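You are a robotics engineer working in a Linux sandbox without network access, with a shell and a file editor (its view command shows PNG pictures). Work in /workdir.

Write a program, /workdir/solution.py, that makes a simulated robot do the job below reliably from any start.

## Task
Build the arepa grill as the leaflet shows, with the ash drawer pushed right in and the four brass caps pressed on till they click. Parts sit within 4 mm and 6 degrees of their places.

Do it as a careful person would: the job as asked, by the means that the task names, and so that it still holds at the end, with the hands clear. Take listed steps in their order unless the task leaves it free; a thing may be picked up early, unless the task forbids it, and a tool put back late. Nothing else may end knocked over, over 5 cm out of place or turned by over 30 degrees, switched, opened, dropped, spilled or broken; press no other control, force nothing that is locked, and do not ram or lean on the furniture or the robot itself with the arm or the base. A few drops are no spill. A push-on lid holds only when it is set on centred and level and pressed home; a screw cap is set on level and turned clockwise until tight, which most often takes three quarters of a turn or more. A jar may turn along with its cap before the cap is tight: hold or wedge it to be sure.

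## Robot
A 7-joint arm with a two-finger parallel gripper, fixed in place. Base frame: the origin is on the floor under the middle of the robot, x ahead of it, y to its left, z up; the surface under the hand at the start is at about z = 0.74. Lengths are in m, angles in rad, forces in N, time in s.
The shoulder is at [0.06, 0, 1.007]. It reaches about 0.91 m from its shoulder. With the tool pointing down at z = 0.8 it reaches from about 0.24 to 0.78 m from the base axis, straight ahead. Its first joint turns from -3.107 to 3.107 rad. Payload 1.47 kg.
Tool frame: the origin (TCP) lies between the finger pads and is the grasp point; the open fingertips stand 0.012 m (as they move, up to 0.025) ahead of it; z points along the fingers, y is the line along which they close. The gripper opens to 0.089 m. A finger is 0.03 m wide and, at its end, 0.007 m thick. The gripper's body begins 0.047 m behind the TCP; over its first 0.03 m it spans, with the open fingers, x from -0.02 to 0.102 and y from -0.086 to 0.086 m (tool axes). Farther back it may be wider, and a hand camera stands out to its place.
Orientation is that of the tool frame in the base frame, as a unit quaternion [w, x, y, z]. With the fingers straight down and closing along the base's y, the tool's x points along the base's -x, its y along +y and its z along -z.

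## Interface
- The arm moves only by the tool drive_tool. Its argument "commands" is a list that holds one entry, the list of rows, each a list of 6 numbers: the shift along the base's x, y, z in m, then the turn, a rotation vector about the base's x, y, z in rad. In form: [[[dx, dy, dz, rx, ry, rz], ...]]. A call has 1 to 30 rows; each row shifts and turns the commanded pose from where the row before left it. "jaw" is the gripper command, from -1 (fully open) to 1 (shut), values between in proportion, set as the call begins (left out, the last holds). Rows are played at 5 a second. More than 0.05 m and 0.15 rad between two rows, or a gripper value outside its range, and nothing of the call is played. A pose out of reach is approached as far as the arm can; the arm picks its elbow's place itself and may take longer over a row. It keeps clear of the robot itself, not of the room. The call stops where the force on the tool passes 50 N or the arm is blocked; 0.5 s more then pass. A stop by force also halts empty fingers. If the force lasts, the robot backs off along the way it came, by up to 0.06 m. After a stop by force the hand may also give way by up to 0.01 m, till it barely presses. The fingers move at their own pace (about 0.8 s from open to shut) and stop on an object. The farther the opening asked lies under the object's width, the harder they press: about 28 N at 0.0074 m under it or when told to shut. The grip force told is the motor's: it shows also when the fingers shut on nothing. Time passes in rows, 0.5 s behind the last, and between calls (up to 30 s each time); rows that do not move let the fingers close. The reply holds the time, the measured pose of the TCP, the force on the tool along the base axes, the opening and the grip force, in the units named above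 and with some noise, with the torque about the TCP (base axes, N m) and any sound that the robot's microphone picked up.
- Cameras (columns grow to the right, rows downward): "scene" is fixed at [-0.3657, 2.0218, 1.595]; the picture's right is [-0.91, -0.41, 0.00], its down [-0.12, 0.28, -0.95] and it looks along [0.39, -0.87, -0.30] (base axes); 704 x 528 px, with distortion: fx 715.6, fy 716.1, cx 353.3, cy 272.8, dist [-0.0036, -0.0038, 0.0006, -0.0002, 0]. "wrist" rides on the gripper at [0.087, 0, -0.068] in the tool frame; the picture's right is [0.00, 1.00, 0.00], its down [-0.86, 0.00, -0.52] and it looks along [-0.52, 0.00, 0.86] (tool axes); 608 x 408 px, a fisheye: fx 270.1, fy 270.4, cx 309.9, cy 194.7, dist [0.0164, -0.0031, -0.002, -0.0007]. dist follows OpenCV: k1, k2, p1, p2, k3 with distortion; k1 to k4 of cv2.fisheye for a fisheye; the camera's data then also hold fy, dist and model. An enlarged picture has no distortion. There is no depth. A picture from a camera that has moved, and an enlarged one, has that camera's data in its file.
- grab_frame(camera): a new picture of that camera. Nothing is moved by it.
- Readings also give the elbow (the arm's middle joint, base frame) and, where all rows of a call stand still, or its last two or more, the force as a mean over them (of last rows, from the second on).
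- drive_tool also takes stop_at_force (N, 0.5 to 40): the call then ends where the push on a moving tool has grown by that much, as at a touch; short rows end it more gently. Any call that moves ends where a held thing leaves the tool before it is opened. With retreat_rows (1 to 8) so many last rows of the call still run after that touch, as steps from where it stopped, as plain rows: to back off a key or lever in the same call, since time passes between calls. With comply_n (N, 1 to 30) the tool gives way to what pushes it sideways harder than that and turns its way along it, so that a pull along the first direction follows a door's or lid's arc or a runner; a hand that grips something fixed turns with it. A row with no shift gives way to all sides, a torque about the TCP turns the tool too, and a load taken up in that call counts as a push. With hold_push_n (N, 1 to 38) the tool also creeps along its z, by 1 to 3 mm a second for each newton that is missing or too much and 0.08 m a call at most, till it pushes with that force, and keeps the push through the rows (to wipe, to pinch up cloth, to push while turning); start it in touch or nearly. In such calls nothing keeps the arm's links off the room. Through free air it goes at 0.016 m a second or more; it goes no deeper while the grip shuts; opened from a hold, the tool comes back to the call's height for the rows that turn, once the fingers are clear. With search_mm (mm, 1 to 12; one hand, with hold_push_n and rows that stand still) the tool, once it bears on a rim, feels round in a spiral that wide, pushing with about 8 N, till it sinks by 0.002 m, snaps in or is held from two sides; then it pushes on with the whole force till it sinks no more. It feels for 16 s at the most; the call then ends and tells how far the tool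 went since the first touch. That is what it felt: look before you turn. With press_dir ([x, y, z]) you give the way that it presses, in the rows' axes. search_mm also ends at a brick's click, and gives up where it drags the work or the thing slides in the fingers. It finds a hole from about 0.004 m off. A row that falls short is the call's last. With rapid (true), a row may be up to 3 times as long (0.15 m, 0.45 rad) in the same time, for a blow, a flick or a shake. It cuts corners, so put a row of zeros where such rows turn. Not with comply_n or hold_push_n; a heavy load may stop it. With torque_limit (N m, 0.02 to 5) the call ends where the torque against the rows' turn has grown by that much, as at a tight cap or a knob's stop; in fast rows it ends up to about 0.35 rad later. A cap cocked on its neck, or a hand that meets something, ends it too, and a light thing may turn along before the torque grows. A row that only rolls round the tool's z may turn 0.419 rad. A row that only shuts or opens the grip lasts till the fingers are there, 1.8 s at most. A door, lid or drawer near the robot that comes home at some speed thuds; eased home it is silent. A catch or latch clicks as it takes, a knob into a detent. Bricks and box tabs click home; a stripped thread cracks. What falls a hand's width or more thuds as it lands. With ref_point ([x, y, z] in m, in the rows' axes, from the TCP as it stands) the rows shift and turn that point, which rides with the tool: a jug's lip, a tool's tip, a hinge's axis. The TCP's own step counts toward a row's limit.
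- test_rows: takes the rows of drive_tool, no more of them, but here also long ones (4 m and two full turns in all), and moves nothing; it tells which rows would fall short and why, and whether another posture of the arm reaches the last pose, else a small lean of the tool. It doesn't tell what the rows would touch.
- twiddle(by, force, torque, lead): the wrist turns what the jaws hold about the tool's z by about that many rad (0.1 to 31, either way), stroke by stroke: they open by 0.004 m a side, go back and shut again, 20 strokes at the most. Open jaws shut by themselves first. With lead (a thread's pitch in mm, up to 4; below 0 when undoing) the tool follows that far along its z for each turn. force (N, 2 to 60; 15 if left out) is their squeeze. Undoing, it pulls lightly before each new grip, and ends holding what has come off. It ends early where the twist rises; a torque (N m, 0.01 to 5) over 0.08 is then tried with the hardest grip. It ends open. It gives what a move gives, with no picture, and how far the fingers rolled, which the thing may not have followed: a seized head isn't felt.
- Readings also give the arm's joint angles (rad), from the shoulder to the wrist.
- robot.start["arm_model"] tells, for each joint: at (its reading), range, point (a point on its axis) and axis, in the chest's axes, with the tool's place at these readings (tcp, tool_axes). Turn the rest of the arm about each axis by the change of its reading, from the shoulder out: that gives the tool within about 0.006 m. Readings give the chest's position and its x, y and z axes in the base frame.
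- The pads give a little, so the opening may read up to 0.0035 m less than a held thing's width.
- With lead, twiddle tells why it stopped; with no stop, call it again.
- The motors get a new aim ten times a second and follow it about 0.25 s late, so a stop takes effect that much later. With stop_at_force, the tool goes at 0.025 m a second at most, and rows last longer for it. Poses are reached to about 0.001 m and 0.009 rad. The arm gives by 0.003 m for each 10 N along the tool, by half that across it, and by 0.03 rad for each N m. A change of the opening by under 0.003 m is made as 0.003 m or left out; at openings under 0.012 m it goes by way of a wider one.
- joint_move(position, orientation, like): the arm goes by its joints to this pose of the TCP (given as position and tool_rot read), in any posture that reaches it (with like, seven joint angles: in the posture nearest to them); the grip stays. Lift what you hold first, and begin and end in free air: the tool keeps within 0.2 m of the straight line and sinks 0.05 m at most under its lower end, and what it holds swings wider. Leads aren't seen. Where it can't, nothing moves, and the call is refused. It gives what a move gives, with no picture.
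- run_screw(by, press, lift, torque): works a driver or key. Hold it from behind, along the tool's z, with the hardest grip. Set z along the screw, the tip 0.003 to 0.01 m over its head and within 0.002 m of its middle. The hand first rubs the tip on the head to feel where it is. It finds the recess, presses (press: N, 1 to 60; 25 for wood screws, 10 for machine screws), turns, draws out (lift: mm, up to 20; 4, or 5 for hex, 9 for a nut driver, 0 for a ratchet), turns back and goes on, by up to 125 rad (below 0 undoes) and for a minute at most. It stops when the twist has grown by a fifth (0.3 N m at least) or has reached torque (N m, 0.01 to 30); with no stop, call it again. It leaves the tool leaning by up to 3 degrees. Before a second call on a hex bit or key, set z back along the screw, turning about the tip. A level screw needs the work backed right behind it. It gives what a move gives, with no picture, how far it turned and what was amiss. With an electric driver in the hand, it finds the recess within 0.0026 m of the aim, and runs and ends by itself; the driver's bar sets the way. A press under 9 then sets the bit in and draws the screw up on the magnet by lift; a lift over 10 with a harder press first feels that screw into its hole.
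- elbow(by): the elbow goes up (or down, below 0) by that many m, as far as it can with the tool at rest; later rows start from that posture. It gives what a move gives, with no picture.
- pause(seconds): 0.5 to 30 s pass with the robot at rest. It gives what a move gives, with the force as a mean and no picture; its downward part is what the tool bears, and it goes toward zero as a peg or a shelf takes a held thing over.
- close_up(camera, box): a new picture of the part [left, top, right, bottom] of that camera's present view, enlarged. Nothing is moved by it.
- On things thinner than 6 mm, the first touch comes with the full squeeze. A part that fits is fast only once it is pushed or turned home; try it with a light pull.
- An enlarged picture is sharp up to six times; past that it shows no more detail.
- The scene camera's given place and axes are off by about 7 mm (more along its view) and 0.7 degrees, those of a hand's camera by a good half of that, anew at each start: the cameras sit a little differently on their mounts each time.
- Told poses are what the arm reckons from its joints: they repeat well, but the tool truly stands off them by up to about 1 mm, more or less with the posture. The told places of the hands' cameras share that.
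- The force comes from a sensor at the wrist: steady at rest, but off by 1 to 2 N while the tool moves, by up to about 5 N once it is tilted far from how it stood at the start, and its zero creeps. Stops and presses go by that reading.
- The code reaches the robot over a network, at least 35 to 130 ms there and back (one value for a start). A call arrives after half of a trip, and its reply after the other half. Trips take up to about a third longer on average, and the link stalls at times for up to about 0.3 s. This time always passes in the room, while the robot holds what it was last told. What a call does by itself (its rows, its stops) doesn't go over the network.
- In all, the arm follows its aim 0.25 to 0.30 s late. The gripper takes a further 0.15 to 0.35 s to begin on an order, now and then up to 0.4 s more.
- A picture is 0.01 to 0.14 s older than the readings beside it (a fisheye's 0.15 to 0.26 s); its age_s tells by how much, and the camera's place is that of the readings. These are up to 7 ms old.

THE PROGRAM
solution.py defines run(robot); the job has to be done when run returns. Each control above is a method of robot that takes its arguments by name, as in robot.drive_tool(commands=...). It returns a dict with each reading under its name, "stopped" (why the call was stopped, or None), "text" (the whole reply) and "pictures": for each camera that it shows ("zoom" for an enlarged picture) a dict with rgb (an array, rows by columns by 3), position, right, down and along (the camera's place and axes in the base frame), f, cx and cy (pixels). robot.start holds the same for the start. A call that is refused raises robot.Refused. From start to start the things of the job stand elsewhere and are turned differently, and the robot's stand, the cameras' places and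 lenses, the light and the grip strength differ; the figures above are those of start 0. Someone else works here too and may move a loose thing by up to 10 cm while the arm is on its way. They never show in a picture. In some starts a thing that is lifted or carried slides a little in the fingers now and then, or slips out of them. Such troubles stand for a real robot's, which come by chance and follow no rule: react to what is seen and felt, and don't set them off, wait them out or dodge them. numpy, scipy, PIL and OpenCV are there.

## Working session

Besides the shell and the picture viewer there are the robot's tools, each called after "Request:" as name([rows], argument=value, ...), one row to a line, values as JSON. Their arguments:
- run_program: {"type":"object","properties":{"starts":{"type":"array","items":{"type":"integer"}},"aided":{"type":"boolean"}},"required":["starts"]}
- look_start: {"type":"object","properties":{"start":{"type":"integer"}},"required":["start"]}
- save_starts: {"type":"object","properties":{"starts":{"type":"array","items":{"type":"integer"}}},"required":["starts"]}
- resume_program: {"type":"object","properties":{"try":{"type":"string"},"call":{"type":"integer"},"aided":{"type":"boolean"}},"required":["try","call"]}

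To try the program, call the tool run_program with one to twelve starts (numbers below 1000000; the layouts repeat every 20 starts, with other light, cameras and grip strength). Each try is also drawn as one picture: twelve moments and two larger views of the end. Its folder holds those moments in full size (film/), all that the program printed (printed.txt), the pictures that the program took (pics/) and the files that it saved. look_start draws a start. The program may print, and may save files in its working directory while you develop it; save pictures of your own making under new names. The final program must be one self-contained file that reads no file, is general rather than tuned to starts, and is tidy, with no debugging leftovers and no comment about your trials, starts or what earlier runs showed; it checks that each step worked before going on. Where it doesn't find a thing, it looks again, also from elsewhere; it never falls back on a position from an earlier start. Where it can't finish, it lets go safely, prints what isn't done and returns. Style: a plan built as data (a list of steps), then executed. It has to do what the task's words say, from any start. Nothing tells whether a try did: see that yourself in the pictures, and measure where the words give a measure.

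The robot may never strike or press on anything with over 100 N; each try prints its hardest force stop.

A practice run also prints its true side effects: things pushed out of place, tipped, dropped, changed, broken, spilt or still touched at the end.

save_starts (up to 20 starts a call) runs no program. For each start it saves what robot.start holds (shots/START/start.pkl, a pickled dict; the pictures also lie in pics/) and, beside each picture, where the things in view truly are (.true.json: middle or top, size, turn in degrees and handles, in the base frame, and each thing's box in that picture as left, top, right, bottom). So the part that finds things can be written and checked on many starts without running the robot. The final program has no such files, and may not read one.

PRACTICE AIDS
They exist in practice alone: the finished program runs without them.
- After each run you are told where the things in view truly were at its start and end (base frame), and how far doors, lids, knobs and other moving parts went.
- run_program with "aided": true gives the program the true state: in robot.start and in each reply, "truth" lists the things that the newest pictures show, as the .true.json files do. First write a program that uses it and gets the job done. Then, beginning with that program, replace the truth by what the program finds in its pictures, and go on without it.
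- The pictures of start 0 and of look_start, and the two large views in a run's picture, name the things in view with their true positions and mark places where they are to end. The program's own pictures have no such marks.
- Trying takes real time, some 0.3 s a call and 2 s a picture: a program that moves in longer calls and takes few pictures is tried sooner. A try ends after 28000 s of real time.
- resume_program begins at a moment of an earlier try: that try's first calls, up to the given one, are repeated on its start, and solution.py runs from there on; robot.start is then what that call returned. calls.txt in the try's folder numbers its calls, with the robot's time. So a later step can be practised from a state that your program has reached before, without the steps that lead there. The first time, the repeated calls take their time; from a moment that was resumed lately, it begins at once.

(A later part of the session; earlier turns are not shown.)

```bash
cd /workdir; cat src/35_bench.py src/37_search.py
```

```text
# ------------------------------------------------------------------------- the bench from above

CELL = 2.5 * MM
GRID_X, GRID_Y = np.arange(0.15, 1.1, CELL), np.arange(-0.85, 0.85, CELL)
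GRID = np.stack(np.meshgrid(GRID_X, GRID_Y, indexing="ij"), axis=-1)


def cell_of(points):
    cells = np.rint((np.asarray(points)[..., :2] - GRID[0, 0]) / CELL).astype(int)
    return np.clip(cells, 0, np.array(GRID.shape[:2]) - 1)


def values_at(grid, points):
    return grid[tuple(np.moveaxis(cell_of(points), -1, 0))]


def disc(radius):
    cells = int(round(radius / CELL))
    return (np.hypot(*np.mgrid[-cells:cells + 1, -cells:cells + 1]) <= cells + 0.3).astype(np.uint8)


def grown(mask, radius):
    return cv2.dilate(mask.astype(np.uint8), disc(radius)) > 0


def shrunk(mask, radius):
    return ~grown(~mask, radius)


def filled(size, cells):
    """A mask of the convex hull of some cells."""
    hull = cv2.convexHull(np.ascontiguousarray(cells[:, ::-1], np.int32))
    return cv2.fillConvexPoly(np.zeros(size, np.uint8), hull, 1) > 0


def footprint(shape, pose):
    return np.any([filled(GRID.shape[:2], cell_of(apply(pose, solid))) for solid in shape.solids], axis=0)


def hidden_by(view, things):
    """The pixels of a view that the (shape, pose) things cover."""
    mask = np.zeros(view.rgb.shape[:2], bool)
    for shape, pose in things:
        for solid in shape.solids:
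            points = np.vstack([solid] + [(solid + corner) / 2 for corner in solid[:16]])
            pixels = np.clip(view.project(apply(pose, points)), -2000, 2000)
            mask |= filled(mask.shape, np.rint(pixels[:, ::-1]))
    return mask


def distance_from(mask):
    """How far each cell lies from the mask; below zero within it."""
    if not mask.any():
        return np.ones(mask.shape)
    return CELL * (ndimage.distance_transform_edt(~mask) - ndimage.distance_transform_edt(mask))


def tint(colours, one, other):
    return np.log((colours[..., one] + 6) / (colours[..., other] + 6))


def top_view(view, height, hiders=()):
    """A view's colours on a level plane, and how near it was to each cell (zero where it didn't see)."""
    points = np.dstack([GRID, np.full(GRID.shape[:2], height)])
    pixels = view.project(points)
    hidden = ndimage.maximum_filter(hidden_by(view, [*view.hand, *hiders]), 9)
    seen = view.shows(pixels) & (sample(hidden.astype(np.float32), pixels) == 0)
    colours = sample(cv2.GaussianBlur(view.rgb.astype(np.float32), (0, 0), 0.8), pixels)
    return colours, seen / np.linalg.norm(points - view.pose[:3, 3], axis=2)


def darkened(colours, painted):
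    """Where it is much darker than the paint round about."""
    light, weight = np.log(colours[..., 1] + 6), painted
    for _ in range(3):
        total, count = (cv2.GaussianBlur(part.astype(np.float32), (0, 0), 24) for part in (light * weight, weight))
        usual = total / (count + 1e-6)
        weight = painted & (light > usual - 0.15)
    return cv2.GaussianBlur(light - usual, (0, 0), 1.5) < -0.33


class Bench:
    """What some views show of the bench: its painted top, and the things that lie on it."""

    PLANE = 12 * MM

    def __init__(self, views, height):
        self.views, self.height = views, height
        colours, nearness = map(np.array, zip(*(top_view(view, height + self.PLANE) for view in views)))
        nearest = nearness.argmax(axis=0)[None]
        self.colours = np.take_along_axis(colours, nearest[..., None], axis=0)[0]
        self.seen = nearness.max(axis=0) > 0
        near = nearness.max(axis=0) > np.percentile(nearness.max(axis=0)[self.seen], 50)
        self.paint = np.percentile(tint(self.colours, 0, 1)[near], 20)
        painted = (nearness > 0) & (tint(colours, 0, 1) < 0.42 * self.paint)
        bare = np.array([mask & ~darkened(image, mask) for image, mask in zip(colours, painted)])
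        self.covered = self.seen & ~np.take_along_axis(bare, nearest, axis=0)[0]

    def top_and_clutter(self, things):
        """The cells of the bench's top, and those where something other than the given things stands."""
        seen = bare = np.zeros_like(self.seen)
        for view in self.views:
            colours, nearness = top_view(view, self.height, things)
            seen, bare = seen | (nearness > 0), bare | (nearness > 0) & (tint(colours, 0, 1) < 0.4 * self.paint)
        patches, count = ndimage.label(shrunk(grown(bare, 5 * MM), 20 * MM))
        sizes = np.bincount(patches.ravel())
        top = grown(filled(bare.shape, np.argwhere((patches > 0) & (sizes[patches] > 0.05 * sizes[1:].max()))), 15 * MM)
        return top, grown(shrunk(seen & ~bare & shrunk(top, 10 * MM), 12 * MM), 12 * MM)

    def candidates(self, name, taken, count):
        """The likeliest poses of a large part that lies flat, going by its outline alone."""
        covered = (self.covered & ~taken).astype(np.float32)[::2, ::2]
        bare = (self.seen & ~self.covered).astype(np.float32)[::2, ::2]
        yaws, scores = np.arange(0, 360 if name == "drawer" else 180, 5) * DEG, []
        for yaw in yaws:
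            inside = np.any([filled((91, 91), np.rint(apply(turn(z=yaw), solid)[:, :2] / (2 * CELL)) + 45)
                             for solid in SHAPES[name].solids], axis=0)
            whole = ndimage.binary_closing(inside, iterations=2)
            rim = ndimage.binary_dilation(whole, iterations=4) & ~ndimage.binary_dilation(whole)
            border = whole & ~ndimage.binary_erosion(whole, iterations=4)
            inner = inside / inside.sum() + border / border.sum()
            scores.append(cv2.filter2D(covered, -1, inner / 2) + cv2.filter2D(bare, -1, rim / rim.sum()))
        scores = np.array(scores)
        peaks = np.argwhere((scores == ndimage.maximum_filter(scores, (7, 9, 9), mode="wrap")) & (scores > 1.15))
        peaks = peaks[np.argsort(-scores[tuple(peaks.T)])[:count]]
        return [(flat(*GRID[2 * i, 2 * j], self.height, yaws[k]), scores[k, i, j] / 2) for k, i, j in peaks]

    def find(self, name, shape, others=()):
        """The likely poses of a large part, the surest first; the others are (shape, pose) pairs that are
        known already."""
        taken = np.any([np.zeros_like(self.seen)] + [footprint(*other) for other in others], axis=0)
        found = []
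        for (start, outline), angle in itertools.product(self.candidates(name, taken, 4), LOOKALIKES.get(name, [0])):
            views = sorted(self.views, key=lambda view: apart(view.pose, start)[0])[:2]
            pose, support, _ = fit(shape, start @ turn(z=angle * DEG), views, [7 * MM, 7 * MM, 0, 0, 0, 3 * DEG])
            found.append((support * outline, pose))
        return [pose for merit, pose in sorted(found, key=lambda pair: -pair[0]) if merit > 0.22]

    def caps(self, others):
        """The poses of the brass caps that lie about clear of the other things, the surest first."""
        taken = grown(np.any([footprint(*other) for other in others], axis=0), 5 * MM)
        brass = (tint(self.colours, 1, 2) > 0.45) & (np.abs(tint(self.colours, 0, 1) - 0.1) < 0.4)
        inside = disc(12 * MM)
        ring = disc(27 * MM) - np.pad(disc(20 * MM), 3)
        score = (cv2.filter2D((brass & self.seen & ~taken).astype(np.float32), -1, inside / inside.sum())
                 - cv2.filter2D((self.covered & ~taken).astype(np.float32), -1, ring / ring.sum()))
        score = ndimage.gaussian_filter(score, 1)
        peaks = np.argwhere((score == ndimage.maximum_filter(score, 11)) & (score > 0.25))
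        return [shift(*GRID[i, j], self.height) for i, j in peaks[np.argsort(-score[tuple(peaks.T)])]
                if np.linalg.norm(GRID[i, j] - SHOULDER[:2]) < 0.85]

# ----------------------------------------------------------------------- parts that have fallen

def resting(name, x=0, y=0):
    """A part's pose, turned by so many degrees, with its middle over the origin and its lowest point on it."""
    shape, pose = SHAPES[name], turn(x * DEG, y * DEG)
    return shift(*-apply(pose, shape.middle)[:2], -apply(pose, shape.corners)[:, 2].min()) @ pose


# The ways in which each part comes to lie on level ground, the handiest first.
RESTS = {name: [resting(name, *angles) for angles in turns] for name, turns in {
    "post": [(0, 90), (0, 0)], "side panel": [(90, 0)], "end panel": [(90, 0)], "drawer": [(0, 0)], "grate": [(0, 0)],
    "bar": [(0, 0)], "cap": [(0, 0), (0, 90), (0, 180)]}.items()}


def level_axes(shape, pose):
    """A frame within a posed shape: at its middle, with the base frame's axes."""
    return inv(pose) @ shift(*apply(pose, shape.middle))


class Overhead(View):
    """A view of the bench, redrawn as if the camera had looked straight down, with the edges and the brass
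    in it that belong neither to the bench's paint nor to a known thing."""

    SIZE, SLANTS = 600, 12

    def __init__(self, view, scene, known):
        half, focal, eye = self.SIZE / 2, view.focal[0], view.pose[:3, 3]
        places = np.dstack([*(np.mgrid[:self.SIZE, :self.SIZE][::-1] - half) / focal, np.ones((self.SIZE, self.SIZE))])
        places = eye + places * [1, -1, -1] * (eye[2] - scene.height)
        pixels = view.project(places)
        super().__init__(dict(rgb=sample(view.rgb, pixels), f=focal, cx=half, cy=half, position=eye,
                              right=[1, 0, 0], down=[0, -1, 0], along=[0, 0, -1]), [], np.eye(4))
        self.seen = view.shows(pixels) & ~grown(hidden_by(self, view.hand), 2 * CELL) & (values_at(scene.to_clutter, places) > 0)
        colours = cv2.GaussianBlur(self.rgb.astype(np.float32), (0, 0), 1)
        redness, known_caps = tint(colours, 0, 1), hidden_by(self, [thing for thing in known if thing[0] is SHAPES["cap"]])
        brass = (tint(colours, 1, 2) - 0.8 * redness > 0.55) & (np.abs(redness - 0.25) < 0.35)
        self.brass = cv2.GaussianBlur((brass & self.seen & ~grown(known_caps, 2 * CELL)).astype(np.float32), (0, 0), 5)
        painted = shrunk(grown(redness < 0.42 * np.percentile(redness[self.seen], 10), CELL), 5 * CELL)
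        slope = (self.slopes[0] + 1j * self.slopes[1]) / (colours.mean(axis=2, keepdims=True) + 25)
        slope = np.sqrt(ndimage.gaussian_filter((slope ** 2).mean(axis=2), 0.8))
        lines = cv2.Canny(*(np.rint(1000 * part).astype(np.int16) for part in (slope.real, slope.imag)), 20, 35, L2gradient=True)
        rows, columns = np.nonzero(self.seen & ~painted & (lines > 0))
        slant = np.angle(slope[rows, columns]) + np.pi / 2
        marks = [np.zeros((1, 4))]
        for thing in known:
            trace = Trace(self, *thing, [other for other in known if other is not thing], fillers=True)
            marks += [self.marks(trace.pixels + run * trace.tangent, np.angle(trace.tangent @ [1, 1j])) for run in range(-4, 5, 2)]
        new = cKDTree(np.vstack(marks)).query(self.marks(np.column_stack([columns, rows]), slant))[0] > 2.5
        self.gaps = []
        for number in range(self.SLANTS):
            alike = new & (np.abs(wrap(slant - number * np.pi / self.SLANTS, np.pi)) < 14 * DEG)
            empty = np.ones((self.SIZE, self.SIZE), np.uint8)
            empty[rows[alike], columns[alike]] = 0
            self.gaps.append(np.minimum(cv2.distanceTransform(empty, cv2.DIST_L2, 5), 99))
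        self.blur = self.field = None

    @staticmethod
    def marks(pixels, slants):
        return np.column_stack([pixels, 2.5 * np.cos(2 * slants), 2.5 * np.sin(2 * slants)])

    def cells(self, x, y, z):
        scale = self.focal[0] / np.minimum(z, -0.01)
        return tuple(np.clip(scale * part + self.SIZE / 2 + 0.5, 0, self.SIZE - 1).astype(int) for part in (y, -x))

    def brass_at(self, points):
        return self.brass[self.cells(*(points - self.pose[:3, 3]).T)]

    def edges_at(self, points, along, blur):
        """How much nearer than is usual thereabouts an edge runs to each point, in that point's direction."""
        if blur != self.blur:
            near = [np.exp(-gap ** 2 / (2 * blur ** 2)) for gap in self.gaps]
            self.blur, self.field = blur, np.array([(some - cv2.blur(some, (31, 31))) * self.seen for some in near])
        x, y, z = points - self.pose[:3, 3, None, None].astype(np.float32)
        slant = np.arctan2(along[1] * z - along[2] * y, along[2] * x - along[0] * z)
        return self.field[(np.rint(slant * self.SLANTS / np.pi).astype(int) % self.SLANTS, *self.cells(x, y, z))]


class Hunt:
    """A search for a part that lies more or less in one of its RESTS. A try is the place of the part's
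    middle, two tilts and a yaw."""

    def __init__(self, name, rest, overheads, scene):
        shape, view = SHAPES[name], overheads[0]
        self.name, self.overheads, self.scene, self.rng = name, overheads, scene, np.random.default_rng(0)
        self.centred = shift(*-apply(rest, shape.middle)) @ rest
        skin = apply(self.centred, shape.skin(shape.radius / 5))
        self.underside = skin[np.argsort(skin[:, 2] + 3 * MM * self.rng.random(len(skin)))[:40]]
        size = np.ptp(skin, axis=0) / 2
        self.lowest, tall = scene.height + size[2], size[2] > 2 * size[:2].max()
        traces = [Trace(view, shape, shift(*view.pose[:3, 3] - shape.radius * place) @ self.centred, [])
                  for place in (box(2, 2, (6, 6))[::2] if tall else np.array([[0, 0, 6]]))]
        local, along = (np.vstack(parts) for parts in zip(*((trace.local, trace.along) for trace in traces)))
        few = self.rng.permutation(len(local))[:60]
        self.outline, self.along = apply(self.centred, local[few]), along[few]
        self.one_side = self.outline[:, size[:2].argmin()] > 0
        levers = np.maximum(size[1::-1], size[2])
        self.free = np.r_[1, 1, 1, levers > 20 * MM, name != "cap" or abs(rest[2, 2]) < 0.5]
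        self.scale = np.r_[1, 1, 1.5, 1.5 / np.maximum(levers, 20 * MM), 1 / np.hypot(*size[:2])] * MM

    @staticmethod
    def placed(tries, points, shifted=True):
        turned = Rotation.from_euler("xyz", tries[:, 3:]).as_matrix() @ points.T + shifted * tries[:, :3, None]
        return np.moveaxis(turned.astype(np.float32), 1, 0)

    def strewn(self, around, radius, ground, count=5000):
        """Tries round a place, most of them resting on the ground, which is a grid of heights."""
        rng, tries = self.rng, np.zeros((count, 6))
        tries[:, :2] = around + radius * rng.uniform(-1, 1, (count, 2)) * rng.random((count, 1)) ** 0.3
        tries[:, 3:5] = rng.laplace(0, 9 * DEG, (count, 2)) * (rng.random((count, 1)) < 0.7) * self.free[3:5]
        tries[:, 5] = rng.uniform(-np.pi, np.pi, count) * self.free[5]
        points = np.moveaxis(self.placed(tries, self.underside), 0, -1)
        above = (values_at(ground, points) - points[..., 2]).max(axis=1) - self.lowest
        tries[:, 2] = self.lowest + above * np.minimum(5 * rng.random(count), 1)
        return tries

    def merits(self, tries, blur):
        points, along = self.placed(tries, self.outline), self.placed(tries, self.along, shifted=False)
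        values = np.mean([view.edges_at(points, along, blur) for view in self.overheads], axis=0)
        one, other = values[:, self.one_side].mean(axis=1), values[:, ~self.one_side].mean(axis=1)
        merits = (one + other) / 2 - np.abs(one - other) / 4
        if self.name == "cap":
            merits = (merits + np.mean([view.brass_at(tries[:, :3]) for view in self.overheads], axis=0)) / 2
        sunk = (self.lowest - self.scene.height) * np.cos(tries[:, 3:5]).prod(axis=1) - tries[:, 2] + self.scene.height
        return merits * (values_at(self.scene.to_edge, tries) > -10 * MM) * (sunk < 2 * MM)

    def best(self, around, radius, ground):
        """The likeliest poses, as (merit, pose) pairs."""
        batches = [self.strewn(around, radius, ground) for _ in range(30)]
        for blur in np.repeat((4, 3, 2.5) if self.name == "bar" else (4, 2.5, 1.5, 1.2), 3):
            merits = np.concatenate([self.merits(batch, blur) for batch in batches])
            tries = np.vstack(batches)
            chosen = best_apart(tries / self.scale, merits, 14, int(15 * blur + 10), 4000)
            seeds, size = tries[chosen], (50, len(chosen), 6)
            steps = [self.rng.standard_normal(size) * self.rng.choice([0, 0.6, 1.5], size) for _ in range(4)]
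            batches = [seeds, *(np.vstack(seeds + blur * self.free * self.scale * step) for step in steps)]
        return [(merit, flat(*seed[:3], seed[5]) @ turn(y=seed[4]) @ turn(x=seed[3]) @ self.centred)
                for merit, seed in zip(merits[chosen], seeds)]


Find = namedtuple("Find", "merit support pose fitter")


class Finder:
    """Looks for a part that has gone astray, among the known things of a scene."""

    def __init__(self, scene, part):
        self.scene, self.name, self.shape = scene, part.name, part.shape
        self.known, self.ground = scene.solids(without=[part]), scene.relief([part]) + scene.height
        self.twins = [other.middle() for other in scene.named(part.name) if other is not part]

    def judged(self, pose, views, spread, pivot, doubt=0.0):
        """A fit's support and pose. One in which the part would float, or sink into something, counts for less."""
        pose, support, _ = fit(self.shape, pose, views, spread, self.known, pivot)
        if any(np.linalg.norm(apply(pose, self.shape.middle) - twin) < 9 * MM for twin in self.twins):
            return 0.0, pose
        gap = abs(self.scene.gaps(apply(pose, self.shape.skin(3 * MM)), self.known).min())
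        return support - doubt - np.interp(gap, [2 * MM, 6 * MM], [0, 0.15]), pose

    def fit_in_place(self, pose, views):
        return self.judged(pose, views, np.repeat([0.8 * MM, 0.4 * DEG], 3), shift(*self.shape.middle))

    def fit_fallen(self, pose, views):
        """The part lying level on the ground, unless it plainly fits better otherwise."""
        shape, spans = self.shape, np.var(self.shape.corners, axis=0)
        turns = np.minimum(2.5 * MM / np.sqrt(spans.sum() - spans), 16 * DEG) * [1, self.name != "bar", self.name != "cap"]
        _, pose = free = self.judged(pose, views, np.r_[np.full(3, 3.5 * MM), turns], shift(*shape.middle), doubt=0.08)
        askew = min((pose @ inv(rest) for rest in RESTS[self.name]), key=tilt_of)
        height = np.percentile(values_at(self.ground, apply(pose, shape.skin(shape.radius / 5))), 70)
        if tilt_of(askew) > 20 * DEG or abs(height - askew[2, 3]) > 25 * MM:
            return free
        level = flat(*apply(pose, shape.middle)[:2], height, yaw_of(askew)) @ inv(askew) @ pose
        level = self.judged(level, views, [3 * MM, 3 * MM, 0.5 * MM, 0, 0, 2 * DEG], level_axes(shape, level))
        return max(level, free, key=lambda pair: pair[0])

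    def likeliest(self, views, around, guesses):
        """The likely finds at the likeliest place in views from three sides, be it round a place or at a guessed pose."""
        overheads = [Overhead(view, self.scene, self.known) for view in views]
        hints = [(0.35, pose, fitter) for pose in guesses for fitter in (self.fit_in_place, self.fit_fallen)]
        for rest in RESTS[self.name]:
            hints += [(*pair, self.fit_fallen) for pair in Hunt(self.name, rest, overheads, self.scene).best(around, 0.17, self.ground)[:8]]
        finds = sorted((Find(merit, *fitter(pose, views), fitter) for merit, pose, fitter in hints), key=lambda f: -f.merit - f.support)
        middles = np.array([apply(find.pose, self.shape.middle) for find in finds])
        if finds[0].merit + finds[0].support < 0.65:
            return []
        return [find for find, middle in zip(finds, middles) if np.linalg.norm(middle - middles[0]) < 30 * MM]

    def surest(self, finds, views):
        """The support and pose of the find that close views bear out best, taken together and one by one."""
        def mended(support, pose):
            alone = [fit(self.shape, pose, [view], np.repeat([1 * MM, 0], 3), self.known).support for view in views]
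            return (support + np.mean(alone)) / 2 * (support > 0.2), pose

        fits = sorted((find.fitter(find.pose, views) for find in finds), key=lambda pair: -pair[0])
        return max(itertools.starmap(mended, fits[:12]), key=lambda pair: pair[0])
```

```bash
cd /workdir; cat src/40_arm.py
```

```text
# ------------------------------------------------------------------------------------------ arm

FULL_OPENING = 0.0888
SHOULDER = np.array([0.06, 0.0, 1.007])
CAMERA_SLANT = 31 * DEG
WELL_BENT = 12 * DEG
STILL = np.zeros(6)


class Trouble(Exception):
    """A step did not go as it should."""


class OutOfReach(Trouble):
    """The arm could not follow, as when a joint is at its end."""


def hand(point, yaw, lean=0.0):
    """A tool pose, fingers down. The camera is on the side that yaw points to; lean swings the
    fingers toward that side."""
    return flat(*point, yaw) @ turn(x=np.pi) @ turn(y=lean)


def heading(tool):
    """The yaw of a tool pose."""
    return np.arctan2(tool[0, 1], -tool[1, 1])


def bearing(pose):
    """The direction from the shoulder to a pose, seen from above."""
    return np.arctan2(pose[1, 3], pose[0, 3] - SHOULDER[0])


def wrist_roll(tool):
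    """About how far the last joint is turned in this pose."""
    return wrap(bearing(tool @ shift(z=-0.2)) - heading(tool))


def stretch(tool):
    """How far the wrist is from the shoulder in this pose."""
    axis = tool[:3, 2]
    out = tool[:3, 3] - 0.247 * axis - SHOULDER
    return np.hypot(np.linalg.norm(np.cross(out, axis)) - 0.076, out @ axis)


def wrist_of(tools):
    """About where the wrist is in these poses, seen from the shoulder."""
    axis, place = tools[..., :3, 2], tools[..., :3, 3] - SHOULDER
    out = place * [1, 1, 0]
    return place - 0.247 * axis - 0.076 * unit(out - (out * axis).sum(axis=-1, keepdims=True) * axis)


def wrist_bend(tools):
    """About how far the tool points down from the forearm in these poses. Near zero the wrist locks."""
    axis, wrist = tools[..., :3, 2], wrist_of(tools)
    span = np.linalg.norm(wrist, axis=-1)
    forearm = np.arcsin(wrist[..., 2] / span) - np.arccos(np.minimum((span ** 2 + 0.0347) / (0.7024 * span), 1))
    return forearm - 12.7 * DEG - np.arctan2(axis[..., 2], (axis * unit(wrist * [1, 1, 0])).sum(axis=-1))


WRIST = lathe((20, -46), (38, -33), (50, 0), sides=16) * MM


def arm_points(tool, opening):
    """Points on the hand and under the wrist, and how much room each one needs."""
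    points, needed = hand_points(round(opening, 3))
    return np.vstack([apply(tool, points), SHOULDER + wrist_of(tool) + WRIST]), np.r_[needed, np.full(len(WRIST), 8 * MM)]


def handy(tools, bend=WELL_BENT):
    """Whether tool poses lean little enough, have the fingers about level with each other, and leave the wrist bent."""
    return ((tools[..., 2, 2] < -np.cos(62 * DEG)) & (np.abs(tools[..., 2, 1]) < np.sin(28 * DEG))
            & (wrist_bend(tools) > bend))


def within_reach(tool):
    return 0.14 < stretch(tool) < 0.638 and abs(wrist_roll(tool)) < 163 * DEG


def pulled_in(tool):
    """The pose, shifted level toward the arm's base, or away from it, as far as the reach demands."""
    for _ in range(100):
        if 0.16 < stretch(tool) < 0.638:
            break
        tool = shift(*np.sign(0.4 - stretch(tool)) * 4 * MM * unit(tool[:2, 3] - SHOULDER[:2])) @ tool
    return tool


class Arm:
    """The robot's controls in terms of poses."""

    def __init__(self, robot):
        self.robot, self.sounds, self.cramped = robot, "", False
        self.read(robot.start)
        self.aim = self.pose
        self.mount_error = np.eye(4)
        self.wide = View(robot.start["pictures"]["wrist"], [], self.mount_error)
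        self.mount = inv(self.pose) @ self.wide.told

    def read(self, reply):
        self.pose = shift(*reply["position"])
        self.pose[:3, :3] = Rotation.from_quat(np.roll(reply["tool_rot"], -1)).as_matrix()
        self.opening = reply["grip_width"]
        self.force, self.torque = np.array(reply.get("mean force", reply["wrist_force"])), reply["wrist_torque"]
        self.twisted, self.roll = abs(reply["joint angles"][2]) > 35 * DEG, reply["joint angles"][-1]
        self.elbow, self.stopped, self.text = np.array(reply["elbow"]), reply["stopped"], reply["text"]
        self.sounds += reply.get("heard", "")

    def drive(self, rows, **options):
        """Plays the rows; tells whether all of them were played."""
        for first in range(0, len(rows), 30):
            some = rows[first:first + 30]
            self.read(self.robot.drive_tool(commands=[[list(map(float, row)) for row in some]], **options))
            if self.stopped or "out of reach" in self.text:
                self.aim = self.pose
                if self.stopped:
                    return False
                self.cramped = True
                raise OutOfReach("a pose is out of reach")
            for row in some:
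                self.aim = stepped(self.aim, row)
        return True

    def rows_through(self, goals, pace):
        """Rows that lead through the poses, each leg eased in and out, within the wrist's roll."""
        rows, start, roll = [], self.aim, self.roll
        for goal in goals:
            swing = wrap(heading(goal) - heading(start))
            roll += wrap(wrist_roll(goal) - wrist_roll(start) + swing) - swing
            if abs(roll) > 185 * DEG:
                swing, roll = swing + np.sign(roll) * 2 * np.pi, wrap(roll)
            rest = step_between(start, stepped(goal, np.r_[0, 0, 0, 0, 0, -swing]))
            count = int(max(np.linalg.norm(rest[:3]) / 0.048, (abs(swing) + np.linalg.norm(rest[3:])) / 0.145) / pace) + 1
            shares = np.r_[0.5, np.ones(count - 1), 0.5] if count > 1 else np.ones(1)
            last = start
            for done in np.cumsum(shares) / shares.sum():
                here = stepped(stepped(start, rest * done), np.r_[0, 0, 0, 0, 0, swing * done])
                rows.append(step_between(last, here))
                last = here
            start = goal
        return rows

    def poses_through(self, goals, pace):
        return list(itertools.accumulate(self.rows_through(goals, pace), stepped, initial=self.aim))

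    def move(self, *goals, pace=1.0, opening=None):
        """Goes through free air and comes to rest."""
        options = {} if opening is None else {"jaw": 1 - 2 * opening / FULL_OPENING}
        if not self.drive(self.rows_through(goals, pace) + [STILL, STILL], **options):
            raise Trouble("the arm was stopped on its way")
        self.aim = self.pose

    def settle(self, goal):
        """Goes through free air to a pose near by, and corrects what is left over."""
        for _ in range(3):
            distance, angle = apart(self.pose, goal)
            if distance < 0.6 * MM and angle < 0.5 * DEG:
                break
            self.move(goal, pace=0.5)

    def feel(self, goal, force, stride=5 * MM, **options):
        """Goes straight and slowly toward a pose till the push has grown by force; tells whether
        it got there."""
        step = step_between(self.aim, goal)
        count = int(max(np.linalg.norm(step[:3]) / stride, np.linalg.norm(step[3:]) / 0.05)) + 1
        return self.drive([step / count] * count, stop_at_force=force, **options)

    def grip(self, opening):
        self.drive([STILL], jaw=1 - 2 * opening / FULL_OPENING)

    def lift_elbow(self):
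        """Brings the elbow back to the top, if it has swung out sideways."""
        out = turn(z=bearing(self.pose @ shift(z=-0.25)))
        if abs((self.elbow - SHOULDER) @ out[:3, 1]) > 0.08:
            self.read(self.robot.elbow(by=0.3))
            self.aim = self.pose

    def unfold(self, goal):
        """Goes to a pose with the elbow straight up, whatever the posture was."""
        like = [float(bearing(goal)), 0, 0, 1.5, 0, 1.5, float(wrist_roll(goal))]
        orientation = np.roll(Rotation.from_matrix(goal[:3, :3]).as_quat(), 1)
        with suppress(self.robot.Refused):
            self.read(self.robot.joint_move(position=goal[:3, 3].tolist(), orientation=orientation.tolist(), like=like))
        self.aim, self.cramped = self.pose, False

    def view(self, picture):
        return View(picture, [(finger_shape(round(self.opening, 3)), self.pose)], self.mount_error)

    def look(self):
        """The hand camera's whole picture."""
        self.wide = self.view(self.robot.grab_frame(camera="wrist")["pictures"]["wrist"])
        self.mount = inv(self.pose) @ self.wide.told
        return self.wide

    def look_at(self, points, margin=8):
        """An enlarged picture that holds the points."""
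        size = np.array(self.wide.rgb.shape[1::-1])
        pixels = self.wide.lens(apply(inv(self.pose @ self.mount @ self.mount_error), points))
        pixels = np.clip(pixels, self.wide.centre - 190, self.wide.centre + 190)
        middle = (pixels.min(axis=0) + pixels.max(axis=0)) / 2
        half = np.maximum(np.ptp(pixels, axis=0) / 2 + margin, 45)
        frame = np.r_[np.maximum(middle - half, 0), np.minimum(middle + half, size)]
        return self.view(self.robot.close_up(camera="wrist", box=[int(v) for v in frame])["pictures"]["zoom"])
```

```bash
cd /workdir; cat src/45_scene.py
```

```text
# ------------------------------------------------------------------------------- what is known

class Thing:
    """A part or a fixture. Its pose is kept relative to what carries it, if anything does."""

    def __init__(self, name, pose, carrier=None):
        self.name, self.shape, self.carrier = name, SHAPES[name], carrier
        self.pose, self.failed_grips, self.least_support = pose, Counter(), SEEN

    @property
    def pose(self):
        return self.local if self.carrier is None else self.carrier.pose @ self.local

    @pose.setter
    def pose(self, pose):
        self.local = pose if self.carrier is None else inv(self.carrier.pose) @ pose

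    def hand_over(self, carrier):
        pose, self.carrier = self.pose, carrier
        self.pose = pose

    def corners(self):
        return apply(self.pose, self.shape.corners)

    def middle(self):
        return apply(self.pose, self.shape.middle)


class Scene:
    """The things of the job, the bench's top, and the clutter, whose outline the hand gives a berth."""

    def __init__(self, height):
        self.height, self.things, self.berth = height, [], 10 * MM
        self.to_edge = self.to_clutter = np.ones(GRID.shape[:2])

    def named(self, *names):
        return [thing for thing in self.things if thing.name in names]

    def group(self, thing):
        """A thing and all that it carries."""
        return [other for other in self.things if thing in (other, other.carrier)]

    def group_shape(self, thing):
        return loaded_shape(thing.name, [(other.name, other.local) for other in self.things if other.carrier is thing])

    def solids(self, without=()):
        return [(thing.shape, thing.pose) for thing in self.things if thing not in without]

    def cover(self, things):
        return np.any([np.zeros(GRID.shape[:2], bool)] + [footprint(t.shape, t.pose) for t in things], axis=0)

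    def clutter_heights(self):
        return np.clip(0.08 - 2 * self.to_clutter, 0.08, 0.22)

    def relief(self, without):
        """How high above the bench things stand in each cell."""
        heights = np.where(self.to_clutter < 0, self.clutter_heights(), 0).astype(np.float32)
        for shape, pose in self.solids(without):
            for solid in (apply(pose, solid) for solid in shape.solids):
                under = filled(heights.shape, cell_of(solid))
                heights[under] = np.maximum(heights[under], solid[:, 2].max() - self.height)
        return heights

    def gaps(self, points, solids):
        """About how far each point is from the solids and the bench."""
        gaps = points[:, 2] - self.height
        for shape, pose in solids:
            local = apply(inv(pose), points)
            near = np.flatnonzero(shape.beside(local, 20 * MM))
            gaps[near] = np.minimum(gaps[near], shape.distance(local[near]))
        return gaps

    def room(self, tool, opening, solids):
        """How much room the hand has to spare among the solids, the clutter and the bench."""
        points, needed = arm_points(tool, opening)
        aside = values_at(self.to_clutter, points) - self.berth
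        over = points[:, 2] - self.height - values_at(self.clutter_heights(), points)
        return (np.minimum(self.gaps(points, solids), np.maximum(aside, over)) - needed).min()


# ---------------------------------------------------------------------------------------- grips

# pose: the tool's pose in the part. entry: the same as the fingers go in and out.
Grip = namedtuple("Grip", "cost pose entry width opening")


def grips(point, yaws, width, opening, leans=(0,), cost=0.0):
    """Grips with the fingertips at a point of a part; millimetres and degrees."""
    poses = [(lean, hand(np.array(point) * MM, yaw * DEG, lean * DEG) @ shift(z=-fingertip(width * MM)))
             for yaw in yaws for lean in leans]
    return [Grip(cost + abs(lean) / 30, pose, pose, width * MM, opening * MM) for lean, pose in poses]


def lying_grips(rest, points, yaws, turns, depths, width, steepest=55):
    """Grips that reach so deep past points of a part that lies in a rest, shifted aside to clear the ground.
    The first points and depths are the best."""
    found, leans = [], [lean * DEG for lean in (0, 20, -20, 35, -35, 45, -45, 55, -55) if abs(lean) <= steepest]
    for point, depth, yaw, lean in itertools.product(points, depths, yaws, leans):
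        tip = hand(apply(rest, np.multiply(point, MM)), yaw * DEG, lean) @ shift(z=depth * MM)
        lacking = 15 * MM * abs(np.sin(lean)) + 1.2 * MM - tip[2, 3]
        pose = inv(rest) @ tip @ shift(x=lacking / np.sin(lean) if lacking > 0 else 0, z=-fingertip(width * MM))
        cost = 5 + abs(lean) + points.index(point) / 3 + 2 * depths.index(depth)
        for turned, spare in itertools.product([turn(z=angle * DEG) @ pose for angle in turns], (20, 9)):
            found.append(Grip(cost - spare / 10, turned, turned, width * MM, (width + spare) * MM))
    return found


def face_grips():
    """Grips on the faces of a panel. Those that lean along the panel reach a little farther."""
    return [grip for yaw, (lean, depth) in itertools.product((0, 180), ((0, 32), (25, 24), (45, 15)))
            for grip in grips((25 * np.sin(lean * DEG) * np.cos(yaw * DEG), 0, PANEL_TOP - depth), [yaw], 3, 26, [lean])]


def tooth_grips():
    """Grips on the middle tooth of a side panel. They can lean across the panel, and so reach farthest."""
    return [grip for lean in (15, 25, 35)
            for grip in grips((0, 0, NOTCH_FLOOR + 1 + 1.5 * np.tan(lean * DEG)), (90, 270), 19, 23, [lean], 1.5)]


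def wall_grips():
    """Grips on the drawer's walls; they do to carry it, but not to slide it in."""
    walls = [((0, DRAWER_BACK - 1.3), 0, 1.0), ((0, DRAWER_FRONT + 1.3), 0, 1.0), ((73.5, 14), 90, 0.8), ((-73.5, 14), 90, 0.8)]
    found = []
    for (middle, along, length), side, lean, offset in itertools.product(walls, (0, 180), (0, 20, 35, 48), (0, 20, 42)):
        yaw = (along + side) * DEG
        x, y = np.array(middle) + (12 - offset * length) * np.array([np.cos(yaw), np.sin(yaw)])
        found += grips((x, y, 4.5 + 15 * np.sin(lean * DEG)), [along + side], 2.6, 26, [lean], 0.5 + offset / 25)
    return found


@lru_cache(maxsize=None)
def rib_grips(sense):
    """Grips on the ribs of the base. A pinch does to slide it (sense 0) but not to turn it; for that the
    fingers stay apart, and bear on the rib from either side like a spanner."""
    found = []
    for middle, along, width in (((0, STOP_Y), 0, 5), ((RAIL_X, 0), 90, 7.2), ((-RAIL_X, 0), 90, 7.2)):
        for yaw, offset in itertools.product((along, along + 180), [0] if sense else range(-40, 41, 20)):
            point = apply(flat(*middle, PLATE_TOP + 2, along * DEG), [offset, 0, 0])
            if sense:
                bearing_on, loose = grips(point, (yaw + 62 * sense, yaw + 48 * sense), 70, 70)
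                found.append(bearing_on._replace(entry=loose.pose))
            else:
                found += grips(point, [yaw], width, 26)
    return found


# grips: those with which the part can be put in its place. turns: the yaws that leave it looking the
# same. mouth: how far above its seat it meets the grill. play: how far above its seat it may be let
# go. lift: how far it is drawn out of its packing.
Kind = namedtuple("Kind", "grips turns mouth play lift")
QUARTERS, HALVES, TWELFTHS = range(0, 360, 90), (0, 180), range(0, 360, 30)
KINDS = {
    "post": Kind(grips((0, 0, 78), QUARTERS, 22, 42)
                 + lying_grips(RESTS["post"][0], [(0, 0, z) for z in (72, 95, 52, 35)], HALVES, QUARTERS, (7, -1.5), 22),
                 QUARTERS, 20 * MM, 9 * MM, 25 * MM),
    "side panel": Kind(face_grips() + tooth_grips(), HALVES, 95 * MM, 22 * MM, 25 * MM),
    "end panel": Kind(face_grips(), HALVES, 95 * MM, 22 * MM, 25 * MM),
    "drawer": Kind(grips((0, KNOB_Y - 5, 7.5), [-90], 30, 50, (-18,)), [0], 10 * MM, 25 * MM, 10 * MM),
    "grate": Kind(grips((0, 0, 22), (90, 270), 11.4, 40, (0, 20)), HALVES, 67 * MM, 12 * MM, 10 * MM),
    "bar": Kind(grips((0, 0, -4.5), (90, 270), 9.8, 18, (0, 18))
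                + lying_grips(RESTS["bar"][0], [(0, y, 0) for y in (0, 25, -25, 45, -45)], [90], HALVES, [4.5], 9.8, 35),
                HALVES, 10 * MM, 5.5 * MM, 15 * MM),
    "cap": Kind(grips((0, 0, 3), TWELFTHS, 28, 48), TWELFTHS, 8 * MM, 6.5 * MM, 10 * MM),
}
CARRYING_GRIPS = {name: kind.grips for name, kind in KINDS.items()} | {
    "drawer": KINDS["drawer"].grips + wall_grips(),
    "cap": (KINDS["cap"].grips + lying_grips(RESTS["cap"][0], [(0, 0, 9)], [0], TWELFTHS, [3.5], 28, 35)
            + [grip for rest in RESTS["cap"][1:] for grip in lying_grips(rest, [(0, 0, 6)], HALVES, TWELFTHS, [4.5], 28)])}
BACK_OFF = shift(z=-58 * MM)


def usable(scene, opening, tool, solids, rise):
    """Whether the hand can come to a pose, work there, and rise from it."""
    return (all(within_reach(pose) for pose in (tool, tool @ BACK_OFF, shift(z=rise) @ tool))
            and all(scene.room(tool @ shift(z=-back * MM), opening, solids) > 0 for back in (0, 28, 58)))


def serves(scene, part, grip, pose, rise):
    """Whether a grip can be used on a part that is so posed."""
    return usable(scene, grip.opening, pose @ grip.pose, [*scene.solids(without=[part]), (part.shape, pose)], rise)


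def choose_grip(scene, part, choices, goals, start=None, bend=WELL_BENT):
    """The best grip that serves where the part is and, with the wrist so much bent, at one of the goals; and that goal."""
    kind, start = KINDS[part.name], part.pose if start is None else start
    poses = np.reshape([grip.pose for grip in choices], (-1, 1, 4, 4))
    taking, leaving = start @ poses, np.array(goals) @ poses
    strain = 3 * np.maximum(25 * DEG - np.minimum(wrist_bend(taking), wrist_bend(leaving)), 0)

    def cost(pair):
        grip, rolls = choices[pair[0]], abs(wrist_roll(taking[pair[0], 0])) + abs(wrist_roll(leaving[tuple(pair)]))
        return grip.cost + 0.3 * rolls + strain[tuple(pair)] + 100 * goals[pair[1]][2, 3] + part.failed_grips[id(grip)]

    @lru_cache(maxsize=None)
    def can_take(number):
        return serves(scene, part, choices[number], start, kind.lift)

    for i, j in sorted(np.argwhere(handy(taking) & handy(leaving, bend)), key=cost):
        if can_take(i) and serves(scene, part, choices[i], goals[j], kind.mouth + 20 * MM):
            return choices[i], goals[j]
    return None


# ------------------------------------------------------------------------- room on the bench

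COARSE = GRID[::2, ::2]


def lattice(x, y, spacing=12):
    """Points that fill a rectangle, given as for box()."""
    (x0, y0, _), (x1, y1, _) = box(x, y, 0)[[0, -1]]
    xs, ys = (np.linspace(a, b, int((b - a) / spacing) + 2) for a, b in ((x0, x1), (y0, y1)))
    return MM * np.array([(x, y, 0) for x in xs for y in ys])


def least_under(field, points, yaws):
    """For each yaw and each coarse cell: the field's least value under the points, laid there."""
    field, result = field[::2, ::2].astype(np.float32), []
    for yaw in yaws:
        cells = np.rint(apply(turn(z=yaw), points)[:, :2] / (2 * CELL)).astype(int)
        kernel = np.zeros([2 * np.abs(cells).max() + 1] * 2, np.uint8)
        kernel[tuple((cells + len(kernel) // 2).T)] = 1
        result.append(cv2.erode(field, kernel))
    return np.array(result)


def free_spots(scene, part, rest, kept_free):
    """Poses in which a part can lie in a rest on the bench with room round it, the nearest first."""
    others = [thing for thing in scene.things if thing is not part]
    field = np.minimum.reduce([distance_from(scene.cover(others)), distance_from(kept_free) + 15 * MM,
                               scene.to_clutter - 15 * MM, scene.to_edge + 10 * MM])
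    size = apply(rest, part.shape.corners).max(axis=0) / MM
    yaws = yaw_of(part.pose @ inv(rest)) + np.array([0] if abs(size[0] - size[1]) < 1 else TWELFTHS) * DEG
    room = least_under(field, lattice(*size[:2]), yaws)[:, ::4, ::4]
    places = COARSE[::4, ::4]
    out = np.linalg.norm(places - SHOULDER[:2], axis=2)
    cost = (np.linalg.norm(places - part.middle()[:2], axis=2) + 0.05 * np.abs(wrap(yaws - yaws[0]))[:, None, None]
            + 10 * np.maximum(45 * MM - room, 0) + 3 * np.maximum(out - 0.58, 0))
    spots = np.argwhere((room > 10 * MM) & (out > 0.28) & (out < 0.78))
    spots = spots[np.argsort(cost[tuple(spots.T)])[:400]]
    return [flat(*places[i, j], scene.height, yaws[k]) @ rest for k, i, j in spots]


Move = namedtuple("Move", "grip release spot")


def moves_to(scene, part, start, spots):
    """The moves by which a part can be taken from a pose, and let go in, or just over, each of the spots."""
    kind = KINDS[part.name]
    choices = [grip for grip in CARRYING_GRIPS[part.name] if handy(start @ grip.pose) and serves(scene, part, grip, start, kind.lift)]
    for spot in spots:
        goals = [shift(z=drop * MM) @ spot @ turn(z=angle * DEG) for drop in (0, 6, 12) for angle in kind.turns]
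        choice = choose_grip(scene, part, choices, goals, start)
        if choice:
            yield Move(*choice, spot)


def first_move(scene, part, kept_free, suits):
    """The first of the moves that bring a part to lie handily in a free spot that suits; or None."""
    spots = [free_spots(scene, part, rest, kept_free) for rest in RESTS[part.name]]
    good = list(itertools.islice(filter(suits, spots[0]), 120))
    for move in moves_to(scene, part, part.pose, good):
        return move
    staging = [move for some in spots for move in itertools.islice(moves_to(scene, part, part.pose, some[::5]), 8)]
    return next((move for move in staging if any(moves_to(scene, part, move.spot, good[::5]))), staging[0] if staging else None)


def shoves(scene, part):
    """The poses between which the shut fingers can push a part out of a tight place; to the roomiest place first."""
    others, skin = scene.solids(without=[part]), apply(part.pose, part.shape.skin(part.shape.radius / 8))
    low, middle, options = skin[:, 2].min(), part.middle(), []
    room = np.minimum(distance_from(scene.relief([part]) > low - scene.height + 12 * MM), scene.to_edge - 40 * MM)
    for yaw in np.arange(0, 360, 15) * DEG:
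        for run in np.arange(10, 160, 10) * MM:
            moved = apply(shift(run * np.cos(yaw), run * np.sin(yaw), 5 * MM), skin)
            if scene.gaps(moved, others).min() < -3 * MM or values_at(scene.to_clutter, moved).min() < 0:
                break
            if run > 25 * MM:
                options.append((0.1 * run - np.minimum(values_at(room, moved), 60 * MM).mean(), yaw, run))
    blocked = set()
    for _, yaw, run in sorted(options):
        along = flat(*middle[:2], 0, yaw)
        behind = apply(inv(along), skin)[:, 0].min() - 22 * MM
        for height, lean, side in itertools.product((low + 3 * MM, middle[2]), (0, 25, 45), QUARTERS):
            tool = along @ hand((behind, 0, height + 15 * MM * np.sin(lean * DEG)), side * DEG, lean * DEG) @ shift(z=-fingertip(0))
            way = [shift(*done * along[:3, 0]) @ tool for done in np.linspace(0, run + 12 * MM, 8)]
            if (yaw, height, lean, side) not in blocked and handy(tool) and usable(scene, 0, tool, scene.solids(), 0):
                if all(usable(scene, 0, pose, others, 0) for pose in way):
                    yield tool, way[-1]
            else:
                blocked.add((yaw, height, lean, side))


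def over_bare_bench(scene, start, end, without):
    """The corners of a way between two places that leads as little as may be over other things or near the edge."""
    places = GRID[::6, ::6]
    out = np.linalg.norm(places - SHOULDER[:2], axis=2)
    clear = np.minimum(distance_from(scene.relief(without) > 20 * MM), scene.to_edge - 50 * MM)[::6, ::6]
    toll = (1 + 6 * np.clip(1 - clear / 0.05, 0, 2) + 30 * ((out < 0.27) | (out > 0.74))).ravel()
    one, other = cKDTree(places.reshape(-1, 2)).query_pairs(14 * CELL, output_type="ndarray").T
    places = places.reshape(-1, 2)
    lengths = np.linalg.norm(places[one] - places[other], axis=1) * (toll[one] + toll[other])
    first, last = (np.linalg.norm(places - place[:2], axis=1).argmin() for place in (start, end))
    graph = sparse.csr_matrix((lengths, (one, other)), shape=(len(places),) * 2)
    path, onward = [first], csgraph.dijkstra(graph, directed=False, indices=last, return_predecessors=True)[1]
    while onward[path[-1]] >= 0:
        path.append(onward[path[-1]])
    return cv2.approxPolyDP(places[path].astype(np.float32), 15 * MM, False)[:, 0]


BASE_AREA = lattice(125, 90)
FEET = box(SOCKET_X, SOCKET_Y, 0) * MM
LANE_AREA = lattice(78, (-245, -90))
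DRAWER_SEAT = part_pose(0, STOP_Y - 2.5 - DRAWER_BACK, PLATE_TOP)
DRAWER_RUN = 145 * MM


def workable(base, spare=0):
    """Whether the arm reaches all of the grill, and can slide the drawer in, with the base so posed."""
    knob = base @ DRAWER_SEAT @ KINDS["drawer"].grips[0].pose
    entry = base @ shift(y=-DRAWER_RUN, z=0.06) @ DRAWER_SEAT @ KINDS["drawer"].grips[0].pose
    corners = apply(base, box(SOCKET_X, SOCKET_Y, (240, 240))[::2] * MM)
    return (max(abs(wrist_roll(knob)), abs(wrist_roll(entry))) < (160 - 10 * spare) * DEG
            and 0.17 + 0.02 * spare < stretch(entry) < 0.6
            and all(stretch(hand(corner, 0)) < 0.62 - 0.02 * spare for corner in corners))


SENSES = (None, 0, 1, -1)


def shortest_ways(allowed, toll, start):
    """The cost of the way from start to each allowed (yaw, x, y) cell, and the node before each node.

    Each cell has a node for each of the SENSES: let go, being slid, being turned left, or right."""
    count = len(toll)
    nodes, cells = np.full(allowed.shape, -1, np.int32), np.arange(count, dtype=np.int32)
    nodes[allowed] = cells
    ends = np.tile(cells[:, None], (len(SENSES), 1, 10))
    lengths = np.full(ends.shape, 0.1)
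    for layer, sense in list(enumerate(SENSES))[1:]:
        ends[0, :, layer] += layer * count
        for link, move in enumerate(itertools.product([sense], (-1, 0, 1), (-1, 0, 1))):
            end = np.roll(nodes, np.negative(move), axis=(0, 1, 2))[allowed]
            end = np.where(end < 0, cells, end)
            ends[layer, :, link] = layer * count + end
            lengths[layer, :, link] = np.linalg.norm(np.multiply(move, (8, 5, 5))) * MM * toll[end]
    graph = sparse.csr_matrix((lengths.ravel(), ends.ravel(), np.arange(0, ends.size + 1, 10, dtype=np.int32)))
    way, before = csgraph.dijkstra(graph, indices=nodes[start], return_predecessors=True)
    return way[:count], before


def base_route(scene, reluctance):
    """The legs, each a sense and a list of poses, by which the base is brought to where it can be built
    up with the drawer's lane free.

    The route keeps off what is fixed, and keeps the feet on the bench. Caps and the grate are gone round where that is cheap. The base
    stays where it is unless another place is better by the reluctance."""
    base = scene.named("base")[0]
    about = [thing for thing in scene.things if thing not in scene.group(base)]
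    yaws = yaw_of(base.pose) + np.arange(0, 360, 5) * DEG
    fixed = scene.cover([thing for thing in about if thing.name not in ("cap", "grate")])
    fixed = np.minimum(distance_from(fixed), scene.to_clutter - 10 * MM)
    grate = distance_from(scene.cover([thing for thing in about if thing.name == "grate"]))
    room, inland = least_under(fixed, BASE_AREA, yaws), least_under(scene.to_edge, FEET, yaws)
    start = (0, *np.rint((base.pose[:2, 3] - COARSE[0, 0]) / (2 * CELL)).astype(int))
    allowed = ((room > min(room[start], 3 * MM) - 3 * MM) & (inland > min(inland[start], 20 * MM) - 6 * MM)
               & (np.linalg.norm(COARSE - base.pose[:2, 3], axis=2) < 0.22))
    k, i, j = np.nonzero(allowed)
    places, angles = COARSE[i, j] - COARSE[start[1:]] + base.pose[:2, 3], yaws[k]

    def lack(field, area, wanted):
        return np.clip(1 - least_under(field, area, yaws)[allowed] / wanted, 0, 1) ** 2

    def caps_near(area, wanted):
        count = 0
        for cap in (thing for thing in about if thing.name == "cap"):
            local = ((cap.pose[:2, 3] - places) @ [1, 1j]) * np.exp(-1j * angles)
            local = np.column_stack([local.real, local.imag])
            gap = np.linalg.norm(local - np.clip(local, area[0, :2], area[-1, :2]), axis=1)
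            count = count + np.clip((wanted - gap) / (12 * MM) + 1, 0, 1)
        return count

    toll = (1 + 25 * np.clip(1 - room[allowed] / 0.02, 0, 1.5) ** 2 + 6 * caps_near(BASE_AREA, 0.022)
            + 8 * lack(grate, BASE_AREA, 0.02) + 40 * lack(scene.to_edge, FEET, 0.045))
    way, before = shortest_ways(allowed, toll, start)
    unfit = (6 * lack(fixed, BASE_AREA, 0.025) + 12 * lack(fixed, LANE_AREA, 0.025)
             + 8 * lack(scene.to_clutter, BASE_AREA, 0.04) + 6 * lack(scene.to_edge, BASE_AREA, 0.015)
             + 0.5 * (caps_near(BASE_AREA, 0.056) + caps_near(LANE_AREA, 0.022))
             + lack(grate, BASE_AREA, 0.02) + lack(grate, LANE_AREA, 0.02) + reluctance * (way > 0))
    goals = np.flatnonzero((np.abs(wrap(angles + 90 * DEG)) < 70 * DEG) & np.isfinite(way))
    for node in goals[np.argsort((way + unfit)[goals])]:
        if workable(flat(*places[node], scene.height, angles[node]), spare=way[node] > 0):
            path, legs = [node], []
            while before[path[0]] >= 0:
                path.insert(0, before[path[0]])
            for sense, leg in itertools.groupby(path, lambda node: SENSES[node // len(way)]):
                cells = np.array(list(leg)) % len(way)
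                steps = np.pad(np.column_stack([places[cells], np.unwrap(angles[cells])]), ((2, 2), (0, 0)), mode="edge")
                steps = ndimage.gaussian_filter1d(steps, 1.2, axis=0)
                legs.append((sense, [flat(x, y, scene.height, yaw) for x, y, yaw in steps]))
            return legs[1::2]
    raise Trouble("there is no room to build the grill")


def working_area(route):
    """The cells that the base sweeps along some poses, and those that the hand needs round the last."""
    def area(pose, points):
        return filled(GRID.shape[:2], cell_of(apply(pose, points)))

    swept = grown(np.any([area(pose, BASE_AREA) for pose in route], axis=0) | area(route[-1], LANE_AREA), 12 * MM)
    return swept, grown(area(route[-1], BASE_AREA), 40 * MM)
```

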